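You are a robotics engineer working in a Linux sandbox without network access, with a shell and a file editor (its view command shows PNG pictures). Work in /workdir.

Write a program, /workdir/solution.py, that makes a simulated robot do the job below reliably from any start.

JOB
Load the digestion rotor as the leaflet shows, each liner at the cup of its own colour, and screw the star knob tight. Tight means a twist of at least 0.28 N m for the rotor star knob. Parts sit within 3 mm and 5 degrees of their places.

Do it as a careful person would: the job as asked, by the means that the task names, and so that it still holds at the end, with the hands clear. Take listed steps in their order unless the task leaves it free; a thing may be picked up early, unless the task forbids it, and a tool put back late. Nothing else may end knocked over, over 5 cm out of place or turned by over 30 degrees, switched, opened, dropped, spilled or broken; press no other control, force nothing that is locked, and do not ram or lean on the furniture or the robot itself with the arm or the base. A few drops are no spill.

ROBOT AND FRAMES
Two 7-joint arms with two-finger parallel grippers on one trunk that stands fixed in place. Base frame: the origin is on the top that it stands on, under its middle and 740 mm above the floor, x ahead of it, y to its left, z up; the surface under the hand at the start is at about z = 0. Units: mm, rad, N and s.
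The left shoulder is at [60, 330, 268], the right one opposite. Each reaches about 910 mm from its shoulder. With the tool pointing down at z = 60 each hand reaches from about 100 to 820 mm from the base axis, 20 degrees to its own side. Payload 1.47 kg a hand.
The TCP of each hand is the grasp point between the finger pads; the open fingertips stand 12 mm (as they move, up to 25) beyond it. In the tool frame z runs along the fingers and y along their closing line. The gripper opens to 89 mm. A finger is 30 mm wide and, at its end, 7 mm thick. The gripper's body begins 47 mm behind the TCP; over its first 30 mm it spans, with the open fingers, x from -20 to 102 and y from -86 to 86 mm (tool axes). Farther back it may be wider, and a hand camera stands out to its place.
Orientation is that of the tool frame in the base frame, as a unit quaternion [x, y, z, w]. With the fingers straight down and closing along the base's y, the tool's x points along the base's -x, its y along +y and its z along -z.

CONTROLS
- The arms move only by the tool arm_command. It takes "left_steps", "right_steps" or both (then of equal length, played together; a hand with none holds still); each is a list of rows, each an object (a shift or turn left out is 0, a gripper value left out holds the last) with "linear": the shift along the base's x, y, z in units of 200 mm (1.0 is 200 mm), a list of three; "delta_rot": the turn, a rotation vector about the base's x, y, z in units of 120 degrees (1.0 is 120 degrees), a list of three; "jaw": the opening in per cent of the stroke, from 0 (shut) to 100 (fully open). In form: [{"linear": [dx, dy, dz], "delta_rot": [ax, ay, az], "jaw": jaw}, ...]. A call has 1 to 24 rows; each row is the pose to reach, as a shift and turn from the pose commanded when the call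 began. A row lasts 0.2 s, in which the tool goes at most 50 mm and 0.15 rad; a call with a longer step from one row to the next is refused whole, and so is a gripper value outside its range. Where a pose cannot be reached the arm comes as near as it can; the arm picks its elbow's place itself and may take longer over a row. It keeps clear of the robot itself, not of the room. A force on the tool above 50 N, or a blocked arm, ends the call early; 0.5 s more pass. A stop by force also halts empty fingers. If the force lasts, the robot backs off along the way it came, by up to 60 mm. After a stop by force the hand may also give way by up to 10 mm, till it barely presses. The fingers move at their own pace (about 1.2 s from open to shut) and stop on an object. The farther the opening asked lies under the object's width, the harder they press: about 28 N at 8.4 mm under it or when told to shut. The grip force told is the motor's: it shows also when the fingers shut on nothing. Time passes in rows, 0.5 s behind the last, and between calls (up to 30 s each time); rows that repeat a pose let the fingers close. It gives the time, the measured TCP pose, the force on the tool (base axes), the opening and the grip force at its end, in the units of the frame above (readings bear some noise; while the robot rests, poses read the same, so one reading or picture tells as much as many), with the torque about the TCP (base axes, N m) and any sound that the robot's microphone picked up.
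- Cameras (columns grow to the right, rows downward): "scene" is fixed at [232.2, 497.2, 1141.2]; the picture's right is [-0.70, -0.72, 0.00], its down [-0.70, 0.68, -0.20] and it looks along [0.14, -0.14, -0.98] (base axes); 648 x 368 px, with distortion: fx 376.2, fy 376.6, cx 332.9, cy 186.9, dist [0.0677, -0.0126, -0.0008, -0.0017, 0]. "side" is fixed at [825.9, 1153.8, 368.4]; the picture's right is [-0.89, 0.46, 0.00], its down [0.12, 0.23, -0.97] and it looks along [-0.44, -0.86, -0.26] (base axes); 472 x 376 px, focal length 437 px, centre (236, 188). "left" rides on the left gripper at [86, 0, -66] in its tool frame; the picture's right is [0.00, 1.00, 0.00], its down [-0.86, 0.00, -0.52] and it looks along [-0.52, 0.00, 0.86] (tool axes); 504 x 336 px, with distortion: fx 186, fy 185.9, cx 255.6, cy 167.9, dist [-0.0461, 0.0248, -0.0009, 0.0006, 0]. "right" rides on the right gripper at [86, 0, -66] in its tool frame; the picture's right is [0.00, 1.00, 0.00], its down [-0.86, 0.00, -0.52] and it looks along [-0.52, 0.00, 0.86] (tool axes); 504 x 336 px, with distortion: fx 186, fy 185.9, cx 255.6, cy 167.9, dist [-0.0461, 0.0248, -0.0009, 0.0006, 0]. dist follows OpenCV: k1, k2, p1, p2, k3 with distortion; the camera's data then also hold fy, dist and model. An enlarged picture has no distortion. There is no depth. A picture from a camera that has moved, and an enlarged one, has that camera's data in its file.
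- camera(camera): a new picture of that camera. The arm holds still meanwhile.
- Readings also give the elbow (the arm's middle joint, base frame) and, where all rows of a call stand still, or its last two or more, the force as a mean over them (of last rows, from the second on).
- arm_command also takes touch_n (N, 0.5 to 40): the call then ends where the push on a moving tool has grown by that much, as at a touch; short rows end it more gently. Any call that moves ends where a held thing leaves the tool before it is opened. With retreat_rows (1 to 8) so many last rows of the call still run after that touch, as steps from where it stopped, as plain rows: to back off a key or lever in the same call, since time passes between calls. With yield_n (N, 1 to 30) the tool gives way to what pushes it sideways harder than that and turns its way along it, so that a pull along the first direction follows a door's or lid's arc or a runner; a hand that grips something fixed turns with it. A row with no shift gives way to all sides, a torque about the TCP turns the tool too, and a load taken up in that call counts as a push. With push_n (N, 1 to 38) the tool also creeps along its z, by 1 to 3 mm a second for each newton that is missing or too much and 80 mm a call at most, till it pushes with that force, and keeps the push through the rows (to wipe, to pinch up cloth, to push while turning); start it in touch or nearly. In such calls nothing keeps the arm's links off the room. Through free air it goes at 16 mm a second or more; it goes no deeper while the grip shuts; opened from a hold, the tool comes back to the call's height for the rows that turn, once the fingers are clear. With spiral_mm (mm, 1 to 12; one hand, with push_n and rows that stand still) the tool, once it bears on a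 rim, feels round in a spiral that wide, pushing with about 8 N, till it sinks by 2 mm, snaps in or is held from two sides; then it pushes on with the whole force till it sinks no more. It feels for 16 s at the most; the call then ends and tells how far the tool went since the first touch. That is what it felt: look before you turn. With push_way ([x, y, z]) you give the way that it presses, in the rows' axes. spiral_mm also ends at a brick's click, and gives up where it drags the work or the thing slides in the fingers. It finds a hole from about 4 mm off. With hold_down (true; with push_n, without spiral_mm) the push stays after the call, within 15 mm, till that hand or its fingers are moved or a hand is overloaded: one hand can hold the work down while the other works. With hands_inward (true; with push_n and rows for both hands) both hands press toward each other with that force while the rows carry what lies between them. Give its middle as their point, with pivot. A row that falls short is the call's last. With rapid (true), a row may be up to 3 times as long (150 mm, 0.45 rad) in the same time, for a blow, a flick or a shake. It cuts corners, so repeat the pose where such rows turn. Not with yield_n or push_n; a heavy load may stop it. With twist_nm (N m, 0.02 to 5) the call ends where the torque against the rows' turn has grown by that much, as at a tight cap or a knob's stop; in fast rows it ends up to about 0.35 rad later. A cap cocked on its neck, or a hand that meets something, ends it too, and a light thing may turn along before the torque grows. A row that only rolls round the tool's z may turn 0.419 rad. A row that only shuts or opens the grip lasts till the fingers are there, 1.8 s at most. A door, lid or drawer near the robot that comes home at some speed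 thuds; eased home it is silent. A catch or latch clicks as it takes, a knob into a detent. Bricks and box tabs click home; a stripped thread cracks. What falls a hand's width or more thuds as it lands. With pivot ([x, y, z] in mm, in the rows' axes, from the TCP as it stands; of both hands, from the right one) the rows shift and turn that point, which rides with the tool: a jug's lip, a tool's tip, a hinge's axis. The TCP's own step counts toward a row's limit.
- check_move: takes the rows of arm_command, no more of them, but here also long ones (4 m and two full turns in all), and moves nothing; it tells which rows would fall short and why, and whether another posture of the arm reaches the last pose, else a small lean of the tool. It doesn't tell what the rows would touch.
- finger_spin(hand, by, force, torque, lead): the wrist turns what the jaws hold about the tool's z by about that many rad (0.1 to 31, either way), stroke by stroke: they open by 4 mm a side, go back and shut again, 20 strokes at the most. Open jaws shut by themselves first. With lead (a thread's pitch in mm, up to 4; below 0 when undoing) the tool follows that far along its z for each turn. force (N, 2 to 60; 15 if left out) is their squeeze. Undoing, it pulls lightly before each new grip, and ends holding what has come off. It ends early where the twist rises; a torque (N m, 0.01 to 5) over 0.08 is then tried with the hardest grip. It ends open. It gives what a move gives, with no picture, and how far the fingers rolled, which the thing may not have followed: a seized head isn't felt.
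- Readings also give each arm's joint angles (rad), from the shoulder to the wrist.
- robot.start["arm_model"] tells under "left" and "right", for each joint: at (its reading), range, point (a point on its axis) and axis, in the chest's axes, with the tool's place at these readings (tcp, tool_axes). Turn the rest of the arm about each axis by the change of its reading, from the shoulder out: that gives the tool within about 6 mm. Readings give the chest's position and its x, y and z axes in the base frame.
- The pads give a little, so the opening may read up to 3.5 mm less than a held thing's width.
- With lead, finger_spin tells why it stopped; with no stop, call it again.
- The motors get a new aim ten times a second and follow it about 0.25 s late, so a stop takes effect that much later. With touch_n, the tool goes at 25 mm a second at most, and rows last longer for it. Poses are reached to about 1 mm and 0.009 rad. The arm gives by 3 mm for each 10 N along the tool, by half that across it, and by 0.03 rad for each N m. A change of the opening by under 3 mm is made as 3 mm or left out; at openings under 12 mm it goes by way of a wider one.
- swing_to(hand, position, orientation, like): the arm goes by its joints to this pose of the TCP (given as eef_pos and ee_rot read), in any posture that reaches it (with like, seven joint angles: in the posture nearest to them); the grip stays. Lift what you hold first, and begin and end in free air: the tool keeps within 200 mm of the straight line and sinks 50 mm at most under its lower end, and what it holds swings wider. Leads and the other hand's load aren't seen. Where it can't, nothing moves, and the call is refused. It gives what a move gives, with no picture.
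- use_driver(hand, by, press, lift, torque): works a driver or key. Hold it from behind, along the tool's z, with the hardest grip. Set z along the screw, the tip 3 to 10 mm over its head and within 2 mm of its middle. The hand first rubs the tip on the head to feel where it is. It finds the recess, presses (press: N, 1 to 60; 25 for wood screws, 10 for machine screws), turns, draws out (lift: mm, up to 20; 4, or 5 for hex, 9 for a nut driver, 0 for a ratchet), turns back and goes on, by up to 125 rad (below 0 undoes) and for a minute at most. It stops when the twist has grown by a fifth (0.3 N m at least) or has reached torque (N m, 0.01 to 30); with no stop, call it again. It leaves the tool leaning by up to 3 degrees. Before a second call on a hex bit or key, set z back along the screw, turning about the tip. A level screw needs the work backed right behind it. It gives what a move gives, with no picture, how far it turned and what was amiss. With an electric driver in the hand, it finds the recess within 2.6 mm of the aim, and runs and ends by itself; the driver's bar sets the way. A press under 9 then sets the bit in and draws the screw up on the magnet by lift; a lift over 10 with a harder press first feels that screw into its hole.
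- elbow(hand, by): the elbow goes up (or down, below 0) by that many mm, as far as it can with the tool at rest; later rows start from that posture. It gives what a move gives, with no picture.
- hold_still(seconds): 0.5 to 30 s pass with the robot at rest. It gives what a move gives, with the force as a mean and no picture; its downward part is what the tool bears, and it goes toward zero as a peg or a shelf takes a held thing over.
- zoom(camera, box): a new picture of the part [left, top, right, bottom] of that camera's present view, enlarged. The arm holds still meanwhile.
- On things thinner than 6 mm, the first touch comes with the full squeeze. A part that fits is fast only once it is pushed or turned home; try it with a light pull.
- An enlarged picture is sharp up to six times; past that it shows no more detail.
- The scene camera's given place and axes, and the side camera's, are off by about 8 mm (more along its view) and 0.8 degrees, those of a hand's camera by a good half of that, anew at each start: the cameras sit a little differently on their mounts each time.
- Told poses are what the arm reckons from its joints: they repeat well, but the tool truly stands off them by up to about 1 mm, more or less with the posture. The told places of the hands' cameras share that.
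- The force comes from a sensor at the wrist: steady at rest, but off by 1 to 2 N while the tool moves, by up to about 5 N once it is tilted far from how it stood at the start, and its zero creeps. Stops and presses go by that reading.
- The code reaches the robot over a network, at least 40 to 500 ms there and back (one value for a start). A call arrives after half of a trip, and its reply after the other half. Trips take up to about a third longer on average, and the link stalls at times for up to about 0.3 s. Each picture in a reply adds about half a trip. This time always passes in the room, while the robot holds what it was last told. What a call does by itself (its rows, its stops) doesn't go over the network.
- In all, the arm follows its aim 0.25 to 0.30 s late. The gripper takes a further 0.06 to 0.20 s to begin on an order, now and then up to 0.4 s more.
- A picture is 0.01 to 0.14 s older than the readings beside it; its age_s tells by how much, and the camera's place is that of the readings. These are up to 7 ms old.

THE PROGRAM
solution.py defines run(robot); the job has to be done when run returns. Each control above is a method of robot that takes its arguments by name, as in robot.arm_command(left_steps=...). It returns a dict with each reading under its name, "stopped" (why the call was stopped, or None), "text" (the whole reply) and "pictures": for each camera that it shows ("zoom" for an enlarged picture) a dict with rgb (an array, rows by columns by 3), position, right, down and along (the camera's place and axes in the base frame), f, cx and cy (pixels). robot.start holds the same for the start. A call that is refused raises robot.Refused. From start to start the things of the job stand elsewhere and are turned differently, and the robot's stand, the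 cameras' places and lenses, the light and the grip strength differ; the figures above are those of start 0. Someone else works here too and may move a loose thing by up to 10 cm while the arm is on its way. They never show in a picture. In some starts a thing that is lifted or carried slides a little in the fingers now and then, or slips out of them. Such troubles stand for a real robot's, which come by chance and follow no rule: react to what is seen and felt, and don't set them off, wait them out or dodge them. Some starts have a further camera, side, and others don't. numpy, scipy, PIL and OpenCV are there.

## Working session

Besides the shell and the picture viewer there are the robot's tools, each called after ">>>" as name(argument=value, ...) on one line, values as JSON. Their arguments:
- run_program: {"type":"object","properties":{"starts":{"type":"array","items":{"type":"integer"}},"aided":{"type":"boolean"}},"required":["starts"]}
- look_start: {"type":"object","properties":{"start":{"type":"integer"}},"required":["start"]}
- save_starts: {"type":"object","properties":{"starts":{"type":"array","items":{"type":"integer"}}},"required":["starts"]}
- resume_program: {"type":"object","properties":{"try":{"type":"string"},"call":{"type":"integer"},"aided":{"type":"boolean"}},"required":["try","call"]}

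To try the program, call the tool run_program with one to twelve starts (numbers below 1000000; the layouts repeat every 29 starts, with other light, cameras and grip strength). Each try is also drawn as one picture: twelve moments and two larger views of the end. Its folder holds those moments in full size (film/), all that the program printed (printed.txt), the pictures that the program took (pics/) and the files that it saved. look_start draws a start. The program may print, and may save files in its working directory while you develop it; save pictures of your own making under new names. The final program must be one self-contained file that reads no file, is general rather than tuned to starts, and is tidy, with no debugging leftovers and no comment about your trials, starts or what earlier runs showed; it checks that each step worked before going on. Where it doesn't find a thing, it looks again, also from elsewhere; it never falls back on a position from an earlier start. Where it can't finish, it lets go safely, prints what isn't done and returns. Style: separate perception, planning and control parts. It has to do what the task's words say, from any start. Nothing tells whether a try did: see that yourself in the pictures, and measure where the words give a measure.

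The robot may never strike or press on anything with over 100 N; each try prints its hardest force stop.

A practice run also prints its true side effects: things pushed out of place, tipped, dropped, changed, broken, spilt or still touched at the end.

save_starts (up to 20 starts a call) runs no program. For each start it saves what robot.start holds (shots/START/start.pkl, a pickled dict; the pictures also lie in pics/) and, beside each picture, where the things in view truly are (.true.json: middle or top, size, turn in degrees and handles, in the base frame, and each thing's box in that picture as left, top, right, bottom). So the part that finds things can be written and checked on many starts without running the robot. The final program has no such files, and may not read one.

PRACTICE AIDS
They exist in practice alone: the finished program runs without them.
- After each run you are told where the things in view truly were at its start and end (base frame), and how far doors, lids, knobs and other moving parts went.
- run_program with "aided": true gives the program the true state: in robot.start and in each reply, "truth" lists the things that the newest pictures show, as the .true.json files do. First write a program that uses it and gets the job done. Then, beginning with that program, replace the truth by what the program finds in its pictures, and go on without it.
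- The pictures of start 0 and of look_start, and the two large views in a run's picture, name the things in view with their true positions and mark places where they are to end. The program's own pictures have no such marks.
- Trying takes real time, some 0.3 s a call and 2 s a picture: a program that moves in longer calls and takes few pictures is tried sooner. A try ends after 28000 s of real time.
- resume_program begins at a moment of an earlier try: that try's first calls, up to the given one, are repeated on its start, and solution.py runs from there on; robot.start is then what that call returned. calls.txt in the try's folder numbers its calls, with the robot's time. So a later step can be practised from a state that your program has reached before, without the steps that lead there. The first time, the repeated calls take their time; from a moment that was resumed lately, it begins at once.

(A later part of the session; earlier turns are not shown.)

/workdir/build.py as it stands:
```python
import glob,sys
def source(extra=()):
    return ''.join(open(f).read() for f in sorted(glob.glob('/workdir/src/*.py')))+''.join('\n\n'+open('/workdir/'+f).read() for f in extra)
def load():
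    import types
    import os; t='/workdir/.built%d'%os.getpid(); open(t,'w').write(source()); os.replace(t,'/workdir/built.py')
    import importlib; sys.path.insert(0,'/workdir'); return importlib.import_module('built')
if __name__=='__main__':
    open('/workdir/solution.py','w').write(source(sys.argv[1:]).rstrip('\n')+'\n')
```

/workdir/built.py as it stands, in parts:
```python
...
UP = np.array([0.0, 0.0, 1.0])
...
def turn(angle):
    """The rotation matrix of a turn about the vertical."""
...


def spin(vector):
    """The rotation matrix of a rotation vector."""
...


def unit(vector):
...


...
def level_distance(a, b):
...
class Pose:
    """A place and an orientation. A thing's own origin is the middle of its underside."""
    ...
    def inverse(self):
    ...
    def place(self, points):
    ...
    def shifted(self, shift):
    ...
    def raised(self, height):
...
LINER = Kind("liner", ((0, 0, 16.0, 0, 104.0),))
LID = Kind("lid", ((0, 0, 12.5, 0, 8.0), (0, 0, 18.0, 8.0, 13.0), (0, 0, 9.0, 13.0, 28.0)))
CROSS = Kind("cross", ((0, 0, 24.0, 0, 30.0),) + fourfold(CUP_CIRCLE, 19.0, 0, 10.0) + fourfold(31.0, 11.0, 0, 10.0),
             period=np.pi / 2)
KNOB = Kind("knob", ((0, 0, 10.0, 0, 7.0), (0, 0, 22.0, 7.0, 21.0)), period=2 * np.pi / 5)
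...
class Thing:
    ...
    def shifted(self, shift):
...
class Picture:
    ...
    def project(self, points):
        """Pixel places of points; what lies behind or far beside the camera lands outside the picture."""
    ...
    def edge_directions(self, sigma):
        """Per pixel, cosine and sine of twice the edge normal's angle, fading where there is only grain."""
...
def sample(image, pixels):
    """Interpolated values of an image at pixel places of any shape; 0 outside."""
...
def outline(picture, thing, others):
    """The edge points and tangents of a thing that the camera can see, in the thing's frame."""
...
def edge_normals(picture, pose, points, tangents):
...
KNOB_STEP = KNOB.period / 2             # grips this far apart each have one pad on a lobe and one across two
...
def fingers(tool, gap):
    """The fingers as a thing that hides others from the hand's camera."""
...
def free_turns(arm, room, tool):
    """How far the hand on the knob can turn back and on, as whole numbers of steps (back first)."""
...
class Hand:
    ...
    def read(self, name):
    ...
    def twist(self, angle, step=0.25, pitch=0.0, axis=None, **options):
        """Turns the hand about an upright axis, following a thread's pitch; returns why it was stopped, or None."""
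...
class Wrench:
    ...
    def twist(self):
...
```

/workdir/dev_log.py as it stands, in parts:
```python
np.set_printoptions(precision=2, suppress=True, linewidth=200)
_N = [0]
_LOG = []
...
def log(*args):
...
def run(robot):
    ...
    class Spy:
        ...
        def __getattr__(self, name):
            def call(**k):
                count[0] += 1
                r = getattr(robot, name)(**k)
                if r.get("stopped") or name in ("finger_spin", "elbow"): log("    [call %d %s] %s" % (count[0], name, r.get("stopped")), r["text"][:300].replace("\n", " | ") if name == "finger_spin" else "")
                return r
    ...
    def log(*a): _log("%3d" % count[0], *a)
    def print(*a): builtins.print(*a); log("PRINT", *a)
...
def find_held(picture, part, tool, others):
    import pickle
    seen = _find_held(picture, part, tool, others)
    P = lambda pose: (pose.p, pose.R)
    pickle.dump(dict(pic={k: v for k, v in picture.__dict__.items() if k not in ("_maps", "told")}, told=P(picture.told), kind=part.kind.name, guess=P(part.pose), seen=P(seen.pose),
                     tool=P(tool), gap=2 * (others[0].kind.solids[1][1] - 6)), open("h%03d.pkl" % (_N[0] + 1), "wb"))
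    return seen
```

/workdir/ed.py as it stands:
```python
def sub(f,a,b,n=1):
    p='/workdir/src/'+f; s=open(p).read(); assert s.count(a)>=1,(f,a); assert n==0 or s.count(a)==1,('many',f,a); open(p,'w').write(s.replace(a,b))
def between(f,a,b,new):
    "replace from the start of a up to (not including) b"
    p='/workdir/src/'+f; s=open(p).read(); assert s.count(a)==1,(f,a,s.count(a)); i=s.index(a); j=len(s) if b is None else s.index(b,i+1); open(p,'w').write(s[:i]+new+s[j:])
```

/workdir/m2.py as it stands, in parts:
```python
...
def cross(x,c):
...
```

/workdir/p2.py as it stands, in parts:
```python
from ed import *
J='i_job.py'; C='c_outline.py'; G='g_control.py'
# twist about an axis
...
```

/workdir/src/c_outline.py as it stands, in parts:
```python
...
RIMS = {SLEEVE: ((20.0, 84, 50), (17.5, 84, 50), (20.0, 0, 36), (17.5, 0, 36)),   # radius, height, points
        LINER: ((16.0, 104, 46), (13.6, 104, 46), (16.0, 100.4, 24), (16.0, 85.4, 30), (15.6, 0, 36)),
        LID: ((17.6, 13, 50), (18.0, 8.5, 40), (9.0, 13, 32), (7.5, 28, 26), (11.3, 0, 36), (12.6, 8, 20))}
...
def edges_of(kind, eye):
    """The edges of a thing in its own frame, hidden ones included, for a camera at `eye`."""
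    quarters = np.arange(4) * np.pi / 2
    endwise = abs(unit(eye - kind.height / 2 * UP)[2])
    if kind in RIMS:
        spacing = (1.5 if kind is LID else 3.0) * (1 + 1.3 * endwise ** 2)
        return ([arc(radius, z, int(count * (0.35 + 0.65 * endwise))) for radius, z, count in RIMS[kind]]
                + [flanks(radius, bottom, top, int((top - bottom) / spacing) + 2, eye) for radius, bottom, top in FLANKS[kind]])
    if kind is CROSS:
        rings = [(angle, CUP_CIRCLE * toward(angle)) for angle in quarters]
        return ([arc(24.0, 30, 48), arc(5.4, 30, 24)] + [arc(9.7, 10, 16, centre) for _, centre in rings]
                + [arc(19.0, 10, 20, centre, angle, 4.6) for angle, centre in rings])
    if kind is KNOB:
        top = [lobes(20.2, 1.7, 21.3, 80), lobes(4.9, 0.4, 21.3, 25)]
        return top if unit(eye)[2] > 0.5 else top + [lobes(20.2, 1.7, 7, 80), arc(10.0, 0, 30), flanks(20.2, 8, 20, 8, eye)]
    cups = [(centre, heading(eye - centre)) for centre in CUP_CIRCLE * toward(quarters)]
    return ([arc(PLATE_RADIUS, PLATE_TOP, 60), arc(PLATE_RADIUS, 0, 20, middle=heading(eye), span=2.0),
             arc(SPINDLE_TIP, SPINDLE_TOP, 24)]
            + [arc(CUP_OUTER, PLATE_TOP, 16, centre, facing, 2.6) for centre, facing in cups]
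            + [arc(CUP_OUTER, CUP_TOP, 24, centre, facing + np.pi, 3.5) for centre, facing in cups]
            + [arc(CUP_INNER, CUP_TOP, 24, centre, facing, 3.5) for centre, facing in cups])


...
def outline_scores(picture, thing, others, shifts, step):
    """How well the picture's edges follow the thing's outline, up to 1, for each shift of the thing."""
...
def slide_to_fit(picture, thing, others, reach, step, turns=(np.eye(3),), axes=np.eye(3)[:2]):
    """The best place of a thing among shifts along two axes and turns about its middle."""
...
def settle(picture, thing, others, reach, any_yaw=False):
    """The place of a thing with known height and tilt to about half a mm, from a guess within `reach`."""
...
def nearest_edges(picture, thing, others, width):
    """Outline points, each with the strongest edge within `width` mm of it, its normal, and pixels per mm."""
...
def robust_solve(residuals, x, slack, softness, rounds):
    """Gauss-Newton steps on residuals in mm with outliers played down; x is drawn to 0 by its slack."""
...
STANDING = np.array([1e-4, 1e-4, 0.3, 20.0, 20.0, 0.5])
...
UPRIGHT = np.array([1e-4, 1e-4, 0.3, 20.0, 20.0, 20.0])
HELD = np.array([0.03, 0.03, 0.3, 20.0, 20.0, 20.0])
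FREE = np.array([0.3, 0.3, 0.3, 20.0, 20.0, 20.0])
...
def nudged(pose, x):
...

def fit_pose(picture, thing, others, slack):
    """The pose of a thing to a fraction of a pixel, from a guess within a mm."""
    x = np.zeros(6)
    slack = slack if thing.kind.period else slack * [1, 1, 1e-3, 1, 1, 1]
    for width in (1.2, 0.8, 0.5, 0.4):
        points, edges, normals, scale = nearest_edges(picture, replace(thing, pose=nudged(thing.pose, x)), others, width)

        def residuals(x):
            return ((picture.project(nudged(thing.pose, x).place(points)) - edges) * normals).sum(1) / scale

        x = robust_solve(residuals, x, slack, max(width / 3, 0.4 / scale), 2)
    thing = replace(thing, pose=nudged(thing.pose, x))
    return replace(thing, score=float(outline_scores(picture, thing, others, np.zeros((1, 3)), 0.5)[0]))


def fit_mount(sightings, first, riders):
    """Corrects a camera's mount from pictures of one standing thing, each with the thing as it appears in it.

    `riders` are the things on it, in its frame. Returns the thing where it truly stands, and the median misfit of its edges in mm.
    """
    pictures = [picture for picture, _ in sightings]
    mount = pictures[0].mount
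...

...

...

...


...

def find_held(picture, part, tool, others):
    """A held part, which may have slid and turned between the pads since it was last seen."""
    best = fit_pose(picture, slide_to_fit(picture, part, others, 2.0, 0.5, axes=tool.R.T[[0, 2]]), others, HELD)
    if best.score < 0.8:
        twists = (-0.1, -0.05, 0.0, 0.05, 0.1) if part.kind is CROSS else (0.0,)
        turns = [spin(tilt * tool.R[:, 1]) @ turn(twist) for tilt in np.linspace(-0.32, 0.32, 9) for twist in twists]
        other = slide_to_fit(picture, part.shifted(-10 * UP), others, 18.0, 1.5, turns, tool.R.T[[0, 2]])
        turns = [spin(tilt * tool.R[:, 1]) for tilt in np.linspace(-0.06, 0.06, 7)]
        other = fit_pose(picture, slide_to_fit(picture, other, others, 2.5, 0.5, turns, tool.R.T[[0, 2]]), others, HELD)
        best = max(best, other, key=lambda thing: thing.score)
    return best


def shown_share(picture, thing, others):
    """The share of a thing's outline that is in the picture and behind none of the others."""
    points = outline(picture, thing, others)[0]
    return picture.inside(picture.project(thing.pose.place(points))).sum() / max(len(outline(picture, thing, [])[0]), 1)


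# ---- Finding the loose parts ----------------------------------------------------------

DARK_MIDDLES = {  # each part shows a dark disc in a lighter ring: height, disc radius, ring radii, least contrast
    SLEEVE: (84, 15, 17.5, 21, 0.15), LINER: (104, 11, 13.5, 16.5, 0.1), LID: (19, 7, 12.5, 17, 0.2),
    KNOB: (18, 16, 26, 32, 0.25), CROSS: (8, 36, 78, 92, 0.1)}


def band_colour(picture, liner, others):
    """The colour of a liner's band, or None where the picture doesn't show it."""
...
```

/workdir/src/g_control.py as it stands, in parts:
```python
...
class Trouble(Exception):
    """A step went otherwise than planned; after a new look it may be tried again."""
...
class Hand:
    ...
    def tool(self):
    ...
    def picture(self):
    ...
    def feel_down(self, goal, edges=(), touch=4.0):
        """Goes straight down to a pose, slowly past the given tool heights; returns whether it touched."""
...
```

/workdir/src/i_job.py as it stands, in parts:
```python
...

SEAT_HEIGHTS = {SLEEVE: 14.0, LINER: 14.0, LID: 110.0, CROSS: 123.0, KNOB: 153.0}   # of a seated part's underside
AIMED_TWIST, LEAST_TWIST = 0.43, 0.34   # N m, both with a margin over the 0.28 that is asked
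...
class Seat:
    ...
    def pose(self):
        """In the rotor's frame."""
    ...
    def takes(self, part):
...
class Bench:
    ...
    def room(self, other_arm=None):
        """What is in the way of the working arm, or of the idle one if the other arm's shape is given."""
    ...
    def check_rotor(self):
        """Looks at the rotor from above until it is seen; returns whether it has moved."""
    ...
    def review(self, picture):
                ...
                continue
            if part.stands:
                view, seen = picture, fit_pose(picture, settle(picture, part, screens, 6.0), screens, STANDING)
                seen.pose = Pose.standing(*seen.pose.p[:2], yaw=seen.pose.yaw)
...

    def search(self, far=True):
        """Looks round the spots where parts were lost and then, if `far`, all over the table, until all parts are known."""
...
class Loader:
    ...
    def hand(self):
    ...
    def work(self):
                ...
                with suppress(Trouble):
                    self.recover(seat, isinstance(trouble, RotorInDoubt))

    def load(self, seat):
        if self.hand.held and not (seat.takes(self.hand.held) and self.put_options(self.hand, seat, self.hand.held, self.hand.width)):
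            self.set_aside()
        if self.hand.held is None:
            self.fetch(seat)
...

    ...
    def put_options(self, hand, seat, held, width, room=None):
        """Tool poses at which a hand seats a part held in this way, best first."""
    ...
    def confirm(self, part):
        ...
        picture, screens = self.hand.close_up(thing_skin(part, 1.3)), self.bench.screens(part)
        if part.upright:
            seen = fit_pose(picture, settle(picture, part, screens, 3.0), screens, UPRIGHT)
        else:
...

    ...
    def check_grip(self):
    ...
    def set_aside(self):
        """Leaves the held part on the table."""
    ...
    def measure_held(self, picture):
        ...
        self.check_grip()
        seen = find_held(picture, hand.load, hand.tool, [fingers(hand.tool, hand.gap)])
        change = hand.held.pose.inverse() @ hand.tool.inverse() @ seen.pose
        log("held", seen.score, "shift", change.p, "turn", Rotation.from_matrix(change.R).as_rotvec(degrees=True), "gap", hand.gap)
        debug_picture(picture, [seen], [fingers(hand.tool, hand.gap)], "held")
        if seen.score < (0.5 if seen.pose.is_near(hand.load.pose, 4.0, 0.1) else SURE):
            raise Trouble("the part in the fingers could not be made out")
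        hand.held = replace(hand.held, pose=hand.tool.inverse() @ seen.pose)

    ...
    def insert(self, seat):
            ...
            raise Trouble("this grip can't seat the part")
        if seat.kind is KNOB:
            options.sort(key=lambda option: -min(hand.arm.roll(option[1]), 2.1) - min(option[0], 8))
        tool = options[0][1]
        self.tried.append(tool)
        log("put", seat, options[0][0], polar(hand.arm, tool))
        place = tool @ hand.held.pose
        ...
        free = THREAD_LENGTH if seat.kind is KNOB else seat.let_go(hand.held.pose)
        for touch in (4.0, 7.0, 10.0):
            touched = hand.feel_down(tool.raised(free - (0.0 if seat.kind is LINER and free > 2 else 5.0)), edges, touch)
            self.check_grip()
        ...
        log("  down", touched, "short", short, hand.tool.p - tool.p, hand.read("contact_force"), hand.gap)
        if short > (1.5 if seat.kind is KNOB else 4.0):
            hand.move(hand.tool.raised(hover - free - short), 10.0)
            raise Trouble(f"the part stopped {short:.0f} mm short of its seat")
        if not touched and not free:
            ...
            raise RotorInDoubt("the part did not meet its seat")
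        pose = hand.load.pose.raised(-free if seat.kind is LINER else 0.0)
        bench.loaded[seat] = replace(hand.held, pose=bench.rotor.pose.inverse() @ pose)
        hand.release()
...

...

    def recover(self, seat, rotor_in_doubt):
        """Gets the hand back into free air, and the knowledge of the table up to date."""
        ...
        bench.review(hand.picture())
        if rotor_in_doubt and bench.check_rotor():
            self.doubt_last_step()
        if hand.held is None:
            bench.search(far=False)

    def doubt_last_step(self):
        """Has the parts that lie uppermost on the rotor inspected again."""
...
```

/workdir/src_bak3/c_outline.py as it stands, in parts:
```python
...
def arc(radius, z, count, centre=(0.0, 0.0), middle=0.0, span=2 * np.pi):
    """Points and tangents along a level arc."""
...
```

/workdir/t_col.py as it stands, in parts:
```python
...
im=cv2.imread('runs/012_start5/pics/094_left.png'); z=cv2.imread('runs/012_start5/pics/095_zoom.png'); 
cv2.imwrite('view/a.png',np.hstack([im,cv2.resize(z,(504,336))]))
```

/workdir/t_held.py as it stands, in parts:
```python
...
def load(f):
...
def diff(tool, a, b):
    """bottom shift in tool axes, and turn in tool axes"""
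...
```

```bash
cd /workdir && cat > p3.py <<'EOF'
from ed import *
J='i_job.py'; C='c_outline.py'; G='g_control.py'
sub(C, '''    endwise = abs(unit(eye - kind.height / 2 * UP)[2])
    if kind in RIMS:
        spacing = (1.5 if kind is LID else 3.0) * (1 + 1.3 * endwise ** 2)
        return ([arc(radius, z, int(count * (0.35 + 0.65 * endwise))) for radius, z, count in RIMS[kind]]
''', '''
    def endwise(z):
        return abs(unit(eye - z * UP)[2])

    if kind in RIMS:
        spacing = (1.5 if kind is LID else 3.0) * (1 + 1.3 * endwise(kind.height / 2) ** 2)
        return ([arc(radius, z, int(count * min(0.15 + 1.6 * endwise(z), 0.35 + 0.65 * endwise(z)))) for radius, z, count in RIMS[kind]]
''')
between(C, '''def fit_pose(picture''', '''def fit_mount(''', '''def fit_pose(picture, thing, others, slack, frame=None):
    """The pose of a thing to a fraction of a pixel, from a guess within a mm. The slack is in `frame`, or else in its own."""
    x, frame = np.zeros(6), frame or thing.pose
    within = frame.inverse() @ thing.pose
    slack = slack if thing.kind.period else slack * [1, 1, 1e-3, 1, 1, 1]
    for width in (1.2, 0.8, 0.5, 0.4):
        points, edges, normals, scale = nearest_edges(picture, replace(thing, pose=nudged(frame, x) @ within), others, width)

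        def residuals(x):
            return ((picture.project((nudged(frame, x) @ within).place(points)) - edges) * normals).sum(1) / scale

        x = robust_solve(residuals, x, slack, max(width / 3, 0.4 / scale), 2)
    thing = replace(thing, pose=nudged(frame, x) @ within)
    return replace(thing, score=float(outline_scores(picture, thing, others, np.zeros((1, 3)), 0.5)[0]))


''')
between(C, '''def find_held(picture''', '''def shown_share(''', '''def find_held(picture, part, tool, others):
    """A held part. It may have slid down between the pads since it was last seen or, more seldom, have moved there in any way."""
    closing = tool.R[:, 1]
    sideways = unit(np.cross(closing, UP))
    pads = Pose(tool.p, np.column_stack([sideways, closing, np.cross(sideways, closing)]))

    def slid(part, drops, step):
        shifts = np.array([[0.0, side, -drop] for drop in drops for side in np.arange(-1.5, 1.6, step)]) @ pads.R.T
        return part.shifted(shifts[outline_scores(picture, part, others, shifts, step).argmax()])

    best = fit_pose(picture, slid(part, np.arange(-2, 3, 0.5), 0.5), others, SLIDING, pads)
    if best.score < 0.8:
        for drops in np.split(np.arange(3, 39, 1.5) , 3):
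            lower = slid(slid(part.shifted(-drops[0] * pads.R[:, 2]), drops - drops[0], 1.5), np.arange(-2, 2.1, 0.5), 0.5)
            lower = fit_pose(picture, lower, others, SLIDING, pads)
            best = lower if lower.score > best.score + 0.02 else best
    if best.score < 0.72:
        twists = (-0.1, -0.05, 0.0, 0.05, 0.1) if part.kind is CROSS else (0.0,)
        turns = [spin(tilt * closing) @ turn(twist) for tilt in np.linspace(-0.32, 0.32, 9) for twist in twists]
        other = slide_to_fit(picture, part.shifted(-10 * UP), others, 18.0, 1.5, turns, pads.R.T[[0, 2]])
        turns = [spin(tilt * closing) for tilt in np.linspace(-0.06, 0.06, 7)]
        other = fit_pose(picture, slide_to_fit(picture, other, others, 2.5, 0.5, turns, pads.R.T[[0, 2]]), others, HELD)
        best = other if other.score > best.score + 0.08 else best
    return best


''')
sub(C, '''HELD = np.array(''', '''SLIDING = np.array([0.01, 0.01, 0.1, 0.2, 20.0, 20.0])
HELD = np.array(''')
sub(J, '''            touched = hand.feel_down(tool.raised(free''', '''            touched |= hand.feel_down(tool.raised(free''')
sub(J, '''        for touch in (4.0, 7.0, 10.0):''', '''        touched = False
        for touch in (4.0, 7.0, 10.0):''')
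sub(J, '''        pose = hand.load.pose.raised(-free if seat.kind is LINER else 0.0)
''', '''        pose = hand.load.pose.raised(0.0 if seat.kind is KNOB else -free - short)
''')
sub(J, '''        if part.upright:
            seen = fit_pose(picture, settle(picture, part, screens, 3.0), screens, UPRIGHT)''', '''        if part.stands:
            seen = fit_pose(picture, settle(picture, part, screens, 3.0), screens, STANDING)''')
EOF
python3 p3.py && python3 t_held.py 'runs/025_*' 
```

```text
025_start14/h010.pkl sleeve lean 10 guess 0.35 seen 0.80 [ 0.47 -0.35  3.96] [ 0.25 -0.16 -0.04] 2.1 px/mm
025_start14/h024.pkl sleeve lean 20 guess 0.62 seen 0.80 [ 1.22 -0.11  5.96] [ 0.01 13.08 -0.02] 1.9 px/mm
025_start14/h028.pkl sleeve lean 33 guess 0.44 seen 0.76 [-6.65  0.74  8.21] [-0.06  0.87  0.05] 1.7 px/mm
025_start14/h030.pkl sleeve lean 34 guess 0.57 seen 0.66 [ 0.28 -1.55  0.18] [-0.22  0.1   0.15] 1.9 px/mm
025_start14/h032.pkl sleeve lean 34 guess 0.47 seen 0.62 [ 1.94 -0.61  1.79] [-0.07  0.42  0.05] 1.6 px/mm
025_start14/h038.pkl sleeve lean 35 guess 0.60 seen 0.67 [ 0.8  -1.72  0.47] [ 0.12  0.25 -0.08] 1.8 px/mm
025_start17/h078.pkl lid lean 0 guess 0.38 seen 0.73 [-0.06 -1.39 -1.12] [ 0.02 -0.04  0.  ] 2.9 px/mm
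025_start21/h021.pkl sleeve lean 31 guess 0.50 seen 0.73 [-7.34  0.63  9.44] [-0.26  1.62  0.14] 1.7 px/mm
025_start21/h023.pkl sleeve lean 33 guess 0.63 seen 0.71 [  0.24  -0.82 -13.26] [  0.9  -19.86  -0.1 ] 1.7 px/mm
025_start21/h029.pkl sleeve lean 33 guess 0.40 seen 0.59 [ 1.3  -1.15  1.49] [ 0.02  0.2  -0.02] 1.6 px/mm
```

```bash
cd /workdir && cat > t_h3.py <<'EOF'
from t_held import *
import collections
for inset in (0, 4, 7):
    st = collections.defaultdict(list)
    for f in sorted(glob.glob('runs/025_*/h*.pkl')):
        pic, guess, tool, others, old = load(f)
        gap = 2 * (others[0].kind.solids[1][1] - 6)
        others = [fingers(tool, gap - inset)]
        lean = np.degrees(np.arccos(-(tool.R.T @ guess.pose.R)[2, 2]))
        if lean > 25: continue
        seen = find_held(pic, guess, tool, others)
        s, t = diff(tool, guess, seen)
        st[guess.kind.name].append([seen.score, *np.abs(s), *np.abs(t[:2]), len(outline(pic, seen, others)[0])])
        if np.linalg.norm(s) > 2 or np.linalg.norm(t) > 1.5 or f[-20:] in ('025_start14/h024.pkl','025_start21/h017.pkl'): print(f[-20:], guess.kind.name, '%.0f %.2f' % (lean, seen.score), s, t)
    for k, v in st.items(): v = np.array(v); print(inset, k, len(v), 'min', v[:, 0].min().round(2), 'med', np.median(v, 0), '90%', np.quantile(v[:, 1:6], .9, axis=0))
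EOF
python3 t_h3.py
```

```text
025_start14/h010.pkl sleeve 10 0.80 [ 0.47 -0.35  3.96] [ 0.25 -0.16 -0.04]
025_start14/h024.pkl sleeve 20 0.80 [ 1.22 -0.11  5.96] [ 0.01 13.08 -0.02]
025_start21/h017.pkl sleeve 20 0.77 [ 0.09 -0.39 -0.02] [-0.1   0.1   0.03]
0 sleeve 39 min 0.76 med [  0.82   0.13   0.18   0.25   0.06   0.08 103.  ] 90% [0.51 0.5  0.59 0.18 0.28]
0 liner 34 min 0.67 med [  0.82   0.11   0.3    0.24   0.08   0.07 131.  ] 90% [0.31 0.53 0.57 0.2  0.17]
0 lid 35 min 0.69 med [ 0.76  0.06  0.3   0.32  0.02  0.05 61.  ] 90% [0.09 0.64 0.62 0.03 0.09]
0 cross 8 min 0.8 med [  0.82   0.15   0.26   0.23   0.03   0.03 177.  ] 90% [0.21 0.61 0.38 0.09 0.1 ]
0 knob 9 min 0.74 med [  0.82   0.03   0.09   0.35   0.06   0.09 102.  ] 90% [0.09 0.34 0.79 0.1  0.2 ]
025_start14/h010.pkl sleeve 10 0.85 [ 0.44 -0.36  3.97] [ 0.18 -0.17 -0.03]
025_start14/h024.pkl sleeve 20 0.70 [ 0.2  -0.66  0.17] [ 0.03  0.14 -0.01]
025_start17/h084.pkl lid 3 0.81 [-2.36 -0.05  0.75] [ 0.09 -4.41  0.05]
025_start21/h017.pkl sleeve 20 0.85 [ 0.08 -0.42 -0.02] [-0.07  0.11  0.03]
/025_start5/h061.pkl liner 1 0.81 [-2.29 -0.15  1.16] [ 0.2  -0.48 -0.  ]
4 sleeve 39 min 0.7 med [ 0.85  0.11  0.2   0.23  0.06  0.08 79.  ] 90% [0.44 0.59 0.49 0.16 0.23]
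4 liner 34 min 0.75 med [ 0.84  0.12  0.32  0.25  0.07  0.07 99.  ] 90% [0.37 0.55 0.58 0.21 0.2 ]
4 lid 35 min 0.69 med [ 0.83  0.05  0.24  0.31  0.01  0.05 43.  ] 90% [0.09 0.58 0.7  0.03 0.09]
4 cross 8 min 0.82 med [  0.84   0.15   0.25   0.23   0.03   0.04 164.  ] 90% [0.22 0.6  0.37 0.08 0.1 ]
4 knob 9 min 0.76 med [ 0.86  0.03  0.11  0.37  0.04  0.05 93.  ] 90% [0.09 0.33 0.83 0.1  0.21]
025_start14/h010.pkl sleeve 10 0.88 [ 0.42 -0.37  3.98] [ 0.17 -0.19 -0.03]
025_start14/h024.pkl sleeve 20 0.82 [0.87 0.03 6.32] [ 0.28 12.58 -0.12]
025_start21/h017.pkl sleeve 20 0.86 [ 0.09 -0.42 -0.  ] [-0.1   0.11  0.04]
/025_start5/h061.pkl liner 1 0.84 [-2.3  -0.16  1.18] [ 0.21 -0.47 -0.  ]
/025_start5/h084.pkl lid 3 0.82 [-2.44  0.42  0.23] [ 0.19 -4.95 -0.03]
7 sleeve 39 min 0.74 med [ 0.87  0.12  0.19  0.24  0.07  0.08 70.  ] 90% [0.5  0.54 0.61 0.17 0.27]
7 liner 34 min 0.77 med [ 0.88  0.11  0.25  0.26  0.07  0.07 84.  ] 90% [0.35 0.54 0.57 0.21 0.19]
7 lid 35 min 0.67 med [ 0.84  0.04  0.25  0.32  0.01  0.05 35.  ] 90% [0.1  0.54 0.68 0.02 0.09]
7 cross 8 min 0.83 med [  0.84   0.16   0.25   0.23   0.03   0.05 158.  ] 90% [0.22 0.6  0.38 0.08 0.12]
7 knob 9 min 0.8 med [ 0.87  0.03  0.09  0.39  0.05  0.07 78.  ] 90% [0.09 0.35 0.84 0.1  0.21]
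```

```bash
cd /workdir && cat > t_h2.py <<'EOF'
from t_held import *
def matches(pic, t, others):
    P, T = outline(pic, t, others); px, n = edge_normals(pic, t.pose, P, T)
    d = np.column_stack([n[:, 0] ** 2 - n[:, 1] ** 2, 2 * n[:, 0] * n[:, 1]])
    return px, (sample(pic.edge_directions(0.25 * pic.scale(t.middle)), px) * d).sum(1)
tiles=[]
for f in ['025_start14/h024','025_start21/h017']:
    pic, guess, tool, others, old = load('runs/'+f+'.pkl')
    others=[fingers(tool,36)]
    pads=Pose(tool.p,tool.R)
    t=fit_pose(pic,guess,others,SLIDING*[1,1,1,1,1,0.01],pads)
    px,m=matches(pic,t,others); print(t.score,len(m))
    k=5; c=px.mean(0); x0,y0=int(c[0]-75),336-190
    im=cv2.resize(np.ascontiguousarray(pic.rgb[y0:,x0:x0+150,::-1]),None,fx=k,fy=k,interpolation=cv2.INTER_CUBIC)
    im=np.clip(im*1.5,0,255).astype(np.uint8)
    for u,v in zip((px-[x0,y0]+.5)*k,m): cv2.circle(im,(int(u[0]),int(u[1])),3,(0,255,0) if v>.7 else (0,255,255) if v>.35 else (0,0,255),-1)
    tiles.append(im)
cv2.imwrite('view/a.png',np.hstack(tiles))
EOF
python3 t_h2.py
```

```text
0.7020019006001852 72
0.8527743806441693 68
```

View /workdir/view/a.png

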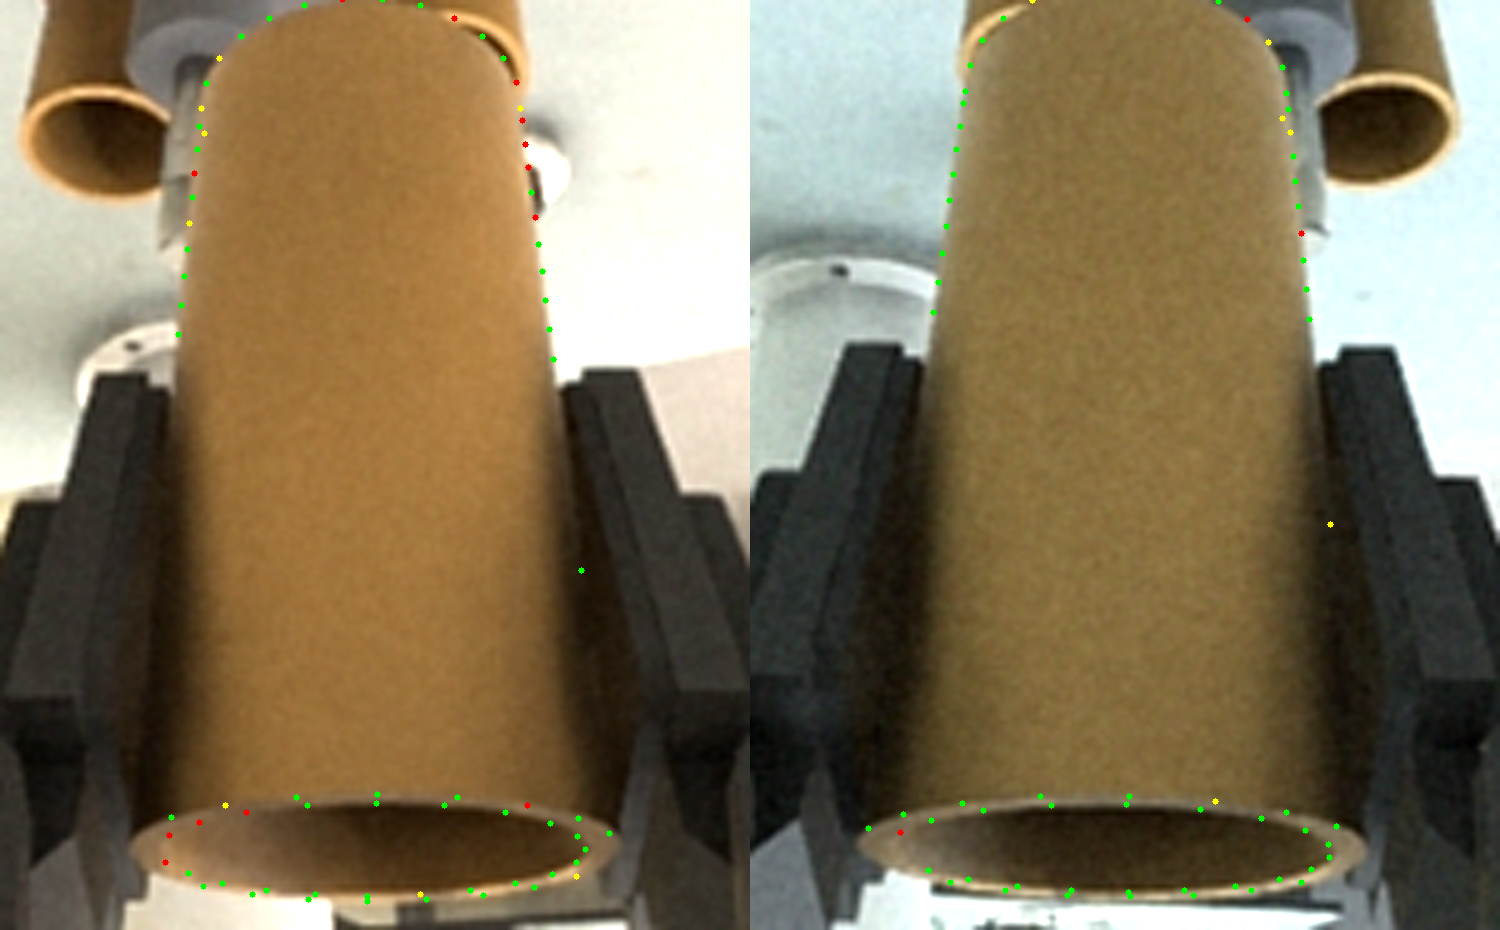

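```bash
cd /workdir && cat > p4.py <<'EOF'
from ed import *
J='i_job.py'; C='c_outline.py'; G='g_control.py'
between(C, '''def find_held(picture''', '''def shown_share(''', '''def find_held(picture, part, tool, others):
    """A held part. It may have slid down between the pads since it was last seen or, more seldom, have turned there."""
    closing = tool.R[:, 1]
    sideways = unit(np.cross(closing, UP))
    pads = Pose(tool.p, np.column_stack([sideways, closing, np.cross(sideways, closing)]))

    def slid(part, reach, step):
        drops, sides = np.arange(-reach, reach + 0.1, step), np.arange(-1.5, 1.6, step)
        shifts = np.array(list(itertools.product([0.0], sides, drops))) @ pads.R.T
        return part.shifted(shifts[outline_scores(picture, part, others, shifts, step).argmax()])

    def evidence(found):
        return (found.score - 0.35) * len(outline(picture, found, others)[0])

    best = fit_pose(picture, slid(part, 2.5, 0.5), others, SLIDING, pads)
    if best.score < 0.8:
        lower = [slid(slid(part.shifted(-drop * pads.R[:, 2]), 6.0, 1.5), 2.0, 0.5) for drop in (8, 20, 32)]
        best = max([best] + [fit_pose(picture, guess, others, SLIDING, pads) for guess in lower], key=evidence)
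    if best.score < 0.72:
        plane, twists = pads.R.T[[0, 2]], (-0.1, -0.05, 0.0, 0.05, 0.1) if part.kind is CROSS else (0.0,)
        other = max((slide_to_fit(picture, part.shifted(-10 * UP), others, 18.0, 1.5, [spin(tilt * closing) @ turn(twist)], plane)
                     for tilt in np.linspace(-0.32, 0.32, 13) for twist in twists), key=evidence)
        other = max((slide_to_fit(picture, other, others, 2.5, 0.5, [spin(tilt * closing)], plane)
                     for tilt in np.linspace(-0.06, 0.06, 7)), key=evidence)
        other = fit_pose(picture, other, others, HELD)
        if evidence(other) > 1.25 * evidence(best):
            best = other
    return best


''')
EOF
python3 p4.py && cat > t_h3.py <<'EOF'
from t_held import *
import collections, time
inset=float(sys.argv[1]); rng=np.random.default_rng(0)
st = collections.defaultdict(list); t0=time.time()
for f in sorted(glob.glob('runs/02[5-9]_*/h*.pkl')):
    pic, guess, tool, others, old = load(f)
    gap = 2 * (others[0].kind.solids[1][1] - 6)
    others = [fingers(tool, gap - inset)]
    lean = np.degrees(np.arccos(-(tool.R.T @ guess.pose.R)[2, 2]))
    if lean > 25: continue
    ref = find_held(pic, guess, tool, others)
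    s, t = diff(tool, guess, ref)
    if np.linalg.norm(s) > 2 or np.linalg.norm(t) > 1.5: print(f[-20:], guess.kind.name, '%.0f %.2f' % (lean, ref.score), s, t)
    top = {'sleeve':30,'liner':30,'lid':9,'cross':14,'knob':14}[guess.kind.name]
    g1 = ref.shifted(rng.uniform(2, top) * UP + rng.normal(0, 0.3, 3))
    a = rng.choice([-1, 1]) * rng.uniform(0.05, 0.28); R = spin(a * tool.R[:, 1]); c = tool.place([0, 0, 14])
    g2 = replace(ref, pose=Pose(c + R @ (ref.pose.p - c) + tool.R @ [rng.uniform(-3, 3), 0, rng.uniform(-6, 2)], R @ ref.pose.R))
    g3 = ref.shifted(tool.R[:, 0] * rng.choice([-1, 1]) * rng.uniform(2, 5))
    for name, g in (('slide', g1), ('tilt', g2), ('side', g3)):
        seen = find_held(pic, g, tool, others); s, t = diff(tool, ref, seen)
        e = level_distance(seen.pose.p, ref.pose.p); bad = e > 1.3 or np.linalg.norm(t) > 3
        st[name, guess.kind.name].append([bad, bad and seen.score > 0.6, e, np.linalg.norm(t)])
for k, v in sorted(st.items()): v = np.array(v, float); print(k, len(v), 'bad', v[:, :2].sum(0), 'err med', np.median(v[:, 2:], 0), 'max', v[:, 2:].max(0))
print(time.time()-t0)
EOF
(python3 t_h3.py 4 > o4.txt &) ; sleep 3; python3 t_h3.py 7 > o7.txt; sleep 5; cat o4.txt o7.txt
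```

```text
025_start14/h010.pkl sleeve 10 0.85 [ 0.44 -0.36  3.97] [ 0.18 -0.17 -0.03]
025_start14/h122.pkl lid 0 0.52 [10.06  0.14 26.66] [ -0.05 -21.27  -0.04]
025_start17/h084.pkl lid 3 0.52 [12.05 -0.52 28.41] [  0.51 -15.2    0.16]
/025_start5/h061.pkl liner 1 0.81 [-2.29 -0.15  1.16] [ 0.2  -0.48 -0.  ]
/025_start5/h084.pkl lid 3 0.50 [14.52 -0.64 24.82] [  0.29 -21.79  -0.11]
('side', 'cross') 8 bad [0. 0.] err med [0.11 0.03] max [0.28 0.12]
('side', 'knob') 9 bad [3. 3.] err med [0.64 0.46] max [2.43 0.87]
('side', 'lid') 35 bad [23. 11.] err med [1.97 1.77] max [16.36 21.66]
('side', 'liner') 34 bad [3. 3.] err med [0.21 0.05] max [3.31 3.27]
('side', 'sleeve') 39 bad [19. 19.] err med [0.66 0.11] max [4.59 0.65]
('slide', 'cross') 8 bad [0. 0.] err med [0.06 0.03] max [0.5  0.05]
('slide', 'knob') 9 bad [0. 0.] err med [0.18 0.05] max [0.48 0.17]
('slide', 'lid') 35 bad [3. 0.] err med [0.25 0.04] max [12.22 11.04]
('slide', 'liner') 34 bad [0. 0.] err med [0.22 0.04] max [0.93 0.21]
('slide', 'sleeve') 39 bad [0. 0.] err med [0.17 0.05] max [0.71 0.33]
('tilt', 'cross') 8 bad [0. 0.] err med [0.11 0.03] max [0.29 0.15]
('tilt', 'knob') 9 bad [1. 1.] err med [0.52 0.26] max [2.21 1.64]
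('tilt', 'lid') 35 bad [24. 18.] err med [1.55 3.65] max [19.73 30.71]
('tilt', 'liner') 34 bad [4. 3.] err med [0.21 0.04] max [10.57 14.93]
('tilt', 'sleeve') 39 bad [3. 3.] err med [0.21 0.07] max [6.35 1.6 ]
55.536635398864746
025_start14/h010.pkl sleeve 10 0.88 [ 0.42 -0.37  3.98] [ 0.17 -0.19 -0.03]
025_start14/h122.pkl lid 0 0.52 [10.06  0.14 26.66] [ -0.05 -21.27  -0.04]
025_start17/h084.pkl lid 3 0.54 [11.56 -0.33 27.45] [  0.48 -20.36   0.23]
/025_start5/h061.pkl liner 1 0.84 [-2.3  -0.16  1.18] [ 0.21 -0.47 -0.  ]
/025_start5/h084.pkl lid 3 0.50 [14.52 -0.64 24.82] [  0.29 -21.79  -0.11]
('side', 'cross') 8 bad [0. 0.] err med [0.11 0.03] max [0.28 0.17]
('side', 'knob') 9 bad [4. 4.] err med [0.86 0.38] max [3.23 1.67]
('side', 'lid') 35 bad [24. 13.] err med [2.29 1.48] max [16.36 20.49]
('side', 'liner') 34 bad [6. 6.] err med [0.3  0.06] max [12.24 14.81]
('side', 'sleeve') 39 bad [20. 20.] err med [1.31 0.15] max [7.39 1.56]
('slide', 'cross') 8 bad [0. 0.] err med [0.05 0.03] max [0.5  0.06]
('slide', 'knob') 9 bad [0. 0.] err med [0.17 0.08] max [0.5  0.19]
('slide', 'lid') 35 bad [3. 1.] err med [0.25 0.04] max [13.87 17.41]
('slide', 'liner') 34 bad [0. 0.] err med [0.21 0.05] max [0.94 0.25]
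('slide', 'sleeve') 39 bad [0. 0.] err med [0.15 0.05] max [0.7  0.33]
('tilt', 'cross') 8 bad [0. 0.] err med [0.11 0.03] max [0.29 0.18]
('tilt', 'knob') 9 bad [5. 5.] err med [1.5  0.97] max [9.05 5.15]
('tilt', 'lid') 35 bad [29. 20.] err med [1.82 4.37] max [19.73 31.55]
('tilt', 'liner') 34 bad [3. 3.] err med [0.2  0.05] max [1.74 1.26]
('tilt', 'sleeve') 39 bad [2. 2.] err med [0.22 0.08] max [6.32 1.28]
53.93508195877075
```

```bash
cd /workdir && cat > p5.py <<'EOF'
from ed import *
J='i_job.py'; C='c_outline.py'; G='g_control.py'
between(C, '''    def evidence(found):''', '''def shown_share(''', '''    def merit(found):
        """The score, marked down for a pose that shows fewer edges and so is easier to fit."""
        return 0.35 + (found.score - 0.35) * min(len(outline(picture, found, others)[0]) / expected, 1.0)

    best = fit_pose(picture, slid(part, 2.5, 0.5), others, SLIDING, pads)
    if best.score < 0.8:
        lower = [slid(slid(part.shifted(-drop * pads.R[:, 2]), 6.0, 1.5), 2.0, 0.5) for drop in (8, 20, 32)]
        best = max([best] + [fit_pose(picture, guess, others, SLIDING, pads) for guess in lower], key=merit)
    if best.score < 0.8:
        plane, twists = pads.R.T[[0, 2]], (-0.1, -0.05, 0.0, 0.05, 0.1) if part.kind is CROSS else (0.0,)
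        other = max((slide_to_fit(picture, part.shifted(-10 * UP), others, 18.0, 1.5, [spin(tilt * closing) @ turn(twist)], plane)
                     for tilt in np.linspace(-0.32, 0.32, 13) for twist in twists), key=merit)
        other = max((slide_to_fit(picture, other, others, 2.5, 0.5, [spin(tilt * closing)], plane)
                     for tilt in np.linspace(-0.06, 0.06, 7)), key=merit)
        other = fit_pose(picture, other, others, HELD)
        if merit(other) > merit(best) + 0.07:
            best = other
    return best


''')
sub(C, '''    def slid(part, reach, step):''', '''    expected = max(len(outline(picture, part, others)[0]), 1)

    def slid(part, reach, step):''')
sub(C, '''np.cross(sideways, closing)]))

    expected''', '''np.cross(sideways, closing)]))
    expected''')
EOF
python3 p5.py; (python3 t_h3.py 4 > o4.txt &) ; sleep 3; python3 t_h3.py 0 > o7.txt; sleep 5; cat o4.txt o7.txt
```

```text
025_start14/h010.pkl sleeve 10 0.85 [ 0.44 -0.36  3.97] [ 0.18 -0.17 -0.03]
/025_start5/h061.pkl liner 1 0.81 [-2.29 -0.15  1.16] [ 0.2  -0.48 -0.  ]
/025_start5/h084.pkl lid 3 0.81 [-2.    0.39  0.33] [ 0.22 -3.74 -0.03]
('side', 'cross') 8 bad [0. 0.] err med [0.11 0.03] max [0.28 0.12]
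('side', 'knob') 9 bad [2. 2.] err med [0.64 0.41] max [2.43 0.84]
('side', 'lid') 35 bad [15. 13.] err med [0.97 1.77] max [10.01 21.03]
('side', 'liner') 34 bad [2. 2.] err med [0.16 0.05] max [2.06 3.27]
('side', 'sleeve') 39 bad [9. 9.] err med [0.3  0.08] max [3.06 0.65]
('slide', 'cross') 8 bad [0. 0.] err med [0.06 0.03] max [0.5  0.05]
('slide', 'knob') 9 bad [0. 0.] err med [0.18 0.05] max [0.48 0.17]
('slide', 'lid') 35 bad [0. 0.] err med [0.19 0.04] max [0.81 0.13]
('slide', 'liner') 34 bad [0. 0.] err med [0.22 0.04] max [0.93 0.21]
('slide', 'sleeve') 39 bad [0. 0.] err med [0.18 0.05] max [0.71 0.34]
('tilt', 'cross') 8 bad [0. 0.] err med [0.11 0.03] max [0.29 0.15]
('tilt', 'knob') 9 bad [1. 1.] err med [0.52 0.35] max [2.21 1.67]
('tilt', 'lid') 35 bad [18. 15.] err med [1.04 2.81] max [ 8.7  10.61]
('tilt', 'liner') 34 bad [3. 3.] err med [0.15 0.04] max [10.57 14.93]
('tilt', 'sleeve') 39 bad [2. 2.] err med [0.21 0.07] max [6.35 1.3 ]
54.824113607406616
025_start14/h010.pkl sleeve 10 0.80 [ 0.47 -0.35  3.96] [ 0.25 -0.16 -0.04]
/025_start5/h061.pkl liner 1 0.72 [-3.6   0.26  5.41] [0.04 0.74 0.  ]
('side', 'cross') 8 bad [0. 0.] err med [0.11 0.03] max [0.27 0.13]
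('side', 'knob') 9 bad [1. 1.] err med [0.49 0.28] max [2.4  0.82]
('side', 'lid') 35 bad [24. 18.] err med [1.74 2.9 ] max [15.29 21.13]
('side', 'liner') 34 bad [2. 2.] err med [0.16 0.04] max [1.79 1.32]
('side', 'sleeve') 39 bad [9. 9.] err med [0.41 0.08] max [11.26  1.56]
('slide', 'cross') 8 bad [0. 0.] err med [0.05 0.03] max [0.49 0.04]
('slide', 'knob') 9 bad [0. 0.] err med [0.18 0.05] max [0.47 0.17]
('slide', 'lid') 35 bad [1. 1.] err med [0.23 0.04] max [2.32 4.93]
('slide', 'liner') 34 bad [0. 0.] err med [0.21 0.04] max [0.93 0.21]
('slide', 'sleeve') 39 bad [1. 1.] err med [0.17 0.05] max [ 1.47 12.52]
('tilt', 'cross') 8 bad [0. 0.] err med [0.11 0.03] max [0.28 0.14]
('tilt', 'knob') 9 bad [0. 0.] err med [0.58 0.35] max [0.9  0.72]
('tilt', 'lid') 35 bad [25. 19.] err med [1.7  3.76] max [ 6.98 13.97]
('tilt', 'liner') 34 bad [1. 1.] err med [0.17 0.05] max [1.72 1.03]
('tilt', 'sleeve') 39 bad [5. 5.] err med [0.33 0.09] max [11.44 11.31]
68.37191390991211
```

```bash
cd /workdir && cat > p6.py <<'EOF'
from ed import *
J='i_job.py'; C='c_outline.py'; G='g_control.py'
sub(J, '''SEAT_HEIGHTS = {''', '''class GripInDoubt(Trouble):
    """The held part may not sit in the fingers as it was thought to."""


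SEAT_HEIGHTS = {''')
sub(J, '''        seen = find_held(picture, hand.load, hand.tool, [fingers(hand.tool, hand.gap)])
''', '''        shade = fingers(hand.tool, hand.gap - 4.0)   # right beside the pads, a part's edges are lost in their shade
        seen = find_held(picture, hand.load, hand.tool, [shade])
''')
sub(J, '''[seen], [fingers(hand.tool, hand.gap)], "held")''', '''[seen], [shade], "held")''')
sub(J, '''raise Trouble("the part in the fingers could not be made out")''', '''raise GripInDoubt("the part in the fingers could not be made out")''')
sub(J, '''raise Trouble(f"the part stopped {short:.0f} mm short of its seat")''', '''raise GripInDoubt(f"the part stopped {short:.0f} mm short of its seat")''')
sub(J, '''self.recover(seat, isinstance(trouble, RotorInDoubt))''', '''self.recover(seat, trouble)''')
sub(J, '''    def recover(self, seat, rotor_in_doubt):''', '''    def recover(self, seat, trouble):''')
sub(J, '''        if rotor_in_doubt and bench.check_rotor():
            self.doubt_last_step()
        if hand.held is None:
            bench.search(far=False)
''', '''        if isinstance(trouble, RotorInDoubt) and bench.check_rotor():
            self.doubt_last_step()
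        if hand.held is None:
            bench.search(far=False)
        elif isinstance(trouble, GripInDoubt):
            self.set_aside()
''')
EOF
python3 p6.py; sed -i 's/gap=2 \* (others\[0\].kind.solids\[1\]\[1\] - 6))/gap=2 * (others[0].kind.solids[1][1] - 6) + 4, truth=_T[0])/; s/^_N = \[0\]/_N = [0]; _T = [None]/; s/^                r = getattr(robot, name)(\*\*k)/&; _T[0] = r.get("truth")/' dev_log.py; grep -n "_T" dev_log.py | cut -c1-150; python3 build.py dev_log.py
```

```text
2:_N = [0]; _T = [None]
29:                r = getattr(robot, name)(**k); _T[0] = r.get("truth")
46:                     tool=P(tool), gap=2 * (others[0].kind.solids[1][1] - 6) + 4, truth=_T[0]), open("h%03d.pkl" % (_N[0] + 1), "wb"))
```

```bash
cd /workdir && cat > p7.py <<'EOF'
from ed import *
J='i_job.py'
sub(J, '''        if seat.kind is KNOB:
            hand.twist(max(free_turns(hand.arm, bench.room(), hand.tool)[1] * KNOB_STEP, -4.5), axis=place.p, push_n=5.0)
        short =''', '''        short =''')
sub(J, '''        if short > (1.5 if seat.kind is KNOB else 4.0):''', '''        if short > 3.5:''')
sub(J, '''        pose = hand.load.pose.raised(0.0 if seat.kind is KNOB else -free - short)
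''', '''        if seat.kind is KNOB:
            hand.twist(max(free_turns(hand.arm, bench.room(), hand.tool)[1] * KNOB_STEP, -4.5), axis=place.p, push_n=5.0)
            log("  twisted", hand.tool.p - tool.p, hand.read("contact_force"))
        pose = hand.load.pose.raised(0.0 if seat.kind is KNOB else -free - short)
''')
sub(J, '''        if isinstance(trouble, RotorInDoubt) and bench.check_rotor():''', '''        if isinstance(trouble, (RotorInDoubt, GripInDoubt)) and bench.check_rotor():''')
sub(J, '''        if self.hand.held and not (seat.takes(self.hand.held) and self.put_options(self.hand, seat, self.hand.held, self.hand.width)):
            self.set_aside()
''', '''        if self.hand.held:
            self.check_grip()
            if not (seat.takes(self.hand.held) and self.put_options(self.hand, seat, self.hand.held, self.hand.width)):
                self.set_aside()
''')
EOF
python3 p7.py; python3 build.py dev_log.py; sed -n '/def insert/,/def sight/p' src/i_job.py
```

```text
    def insert(self, seat):
        bench, hand = self.bench, self.hand
        options = self.put_options(hand, seat, hand.held, hand.width)
        if not options:
            raise Trouble("this grip can't seat the part")
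        if seat.kind is KNOB:
            options.sort(key=lambda option: -min(hand.arm.roll(option[1]), 2.1) - min(option[0], 8))
        tool = options[0][1]
        self.tried.append(tool)
        log("put", seat, options[0][0], polar(hand.arm, tool))
        place = tool @ hand.held.pose
        hand.travel(tool.raised(seat.hover - place.p[2]), bench.room())
        place = self.aim(seat, place, whole=True)
        hover = min(seat.hover, seat.rim + (55 if seat.kind is CROSS else 35)) - place.p[2]
        for _ in range(3):
            hand.move(place.raised(hover) @ hand.held.pose.inverse(), 25.0)
            place = self.aim(seat, place, whole=False)
            log("  off", hand.load.pose.p - place.p, np.degrees(hand.load.pose.tilt), hand.read("joint angles"))
            if level_distance(hand.load.pose.p, place.p) < 1.5 and hand.load.pose.tilt < 0.03:
                break
        tool = place @ hand.held.pose.inverse()
        hand.check_way(tool.raised(seat.let_go(hand.held.pose)))
        rim = tool.p[2] + seat.rim - seat.pose.p[2]
        hand.move(tool.raised(rim - tool.p[2] + 8), 15.0)
        edges = [rim, tool.p[2]] + {CROSS: [tool.p[2] + 15], KNOB: [rim - 5]}.get(seat.kind, [])
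        free = THREAD_LENGTH if seat.kind is KNOB else seat.let_go(hand.held.pose)
        touched = False
        for touch in (4.0, 7.0, 10.0):
            touched |= hand.feel_down(tool.raised(free - (0.0 if seat.kind is LINER and free > 2 else 5.0)), edges, touch)
            self.check_grip()
            if hand.tool.p[2] < tool.p[2] + free + 1.5 or hand.read("contact_force")[2] > 6:
                break
        short = hand.tool.p[2] - tool.p[2] - free
        log("  down", touched, "short", short, hand.tool.p - tool.p, hand.read("contact_force"), hand.gap)
        if short > 3.5:
            hand.move(hand.tool.raised(hover - free - short), 10.0)
            raise GripInDoubt(f"the part stopped {short:.0f} mm short of its seat")
        if not touched and not free:
            hand.move(hand.tool.raised(hover - short), 10.0)
            raise RotorInDoubt("the part did not meet its seat")
        if seat.kind is KNOB:
            hand.twist(max(free_turns(hand.arm, bench.room(), hand.tool)[1] * KNOB_STEP, -4.5), axis=place.p, push_n=5.0)
            log("  twisted", hand.tool.p - tool.p, hand.read("contact_force"))
        pose = hand.load.pose.raised(0.0 if seat.kind is KNOB else -free - short)
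        bench.loaded[seat] = replace(hand.held, pose=bench.rotor.pose.inverse() @ pose)
        hand.release()
        hand.move(hand.tool.raised(max(70.0, OVER_ROTOR + 25 - hand.tool.p[2])), 20.0)

    def sight(self, seat):
```

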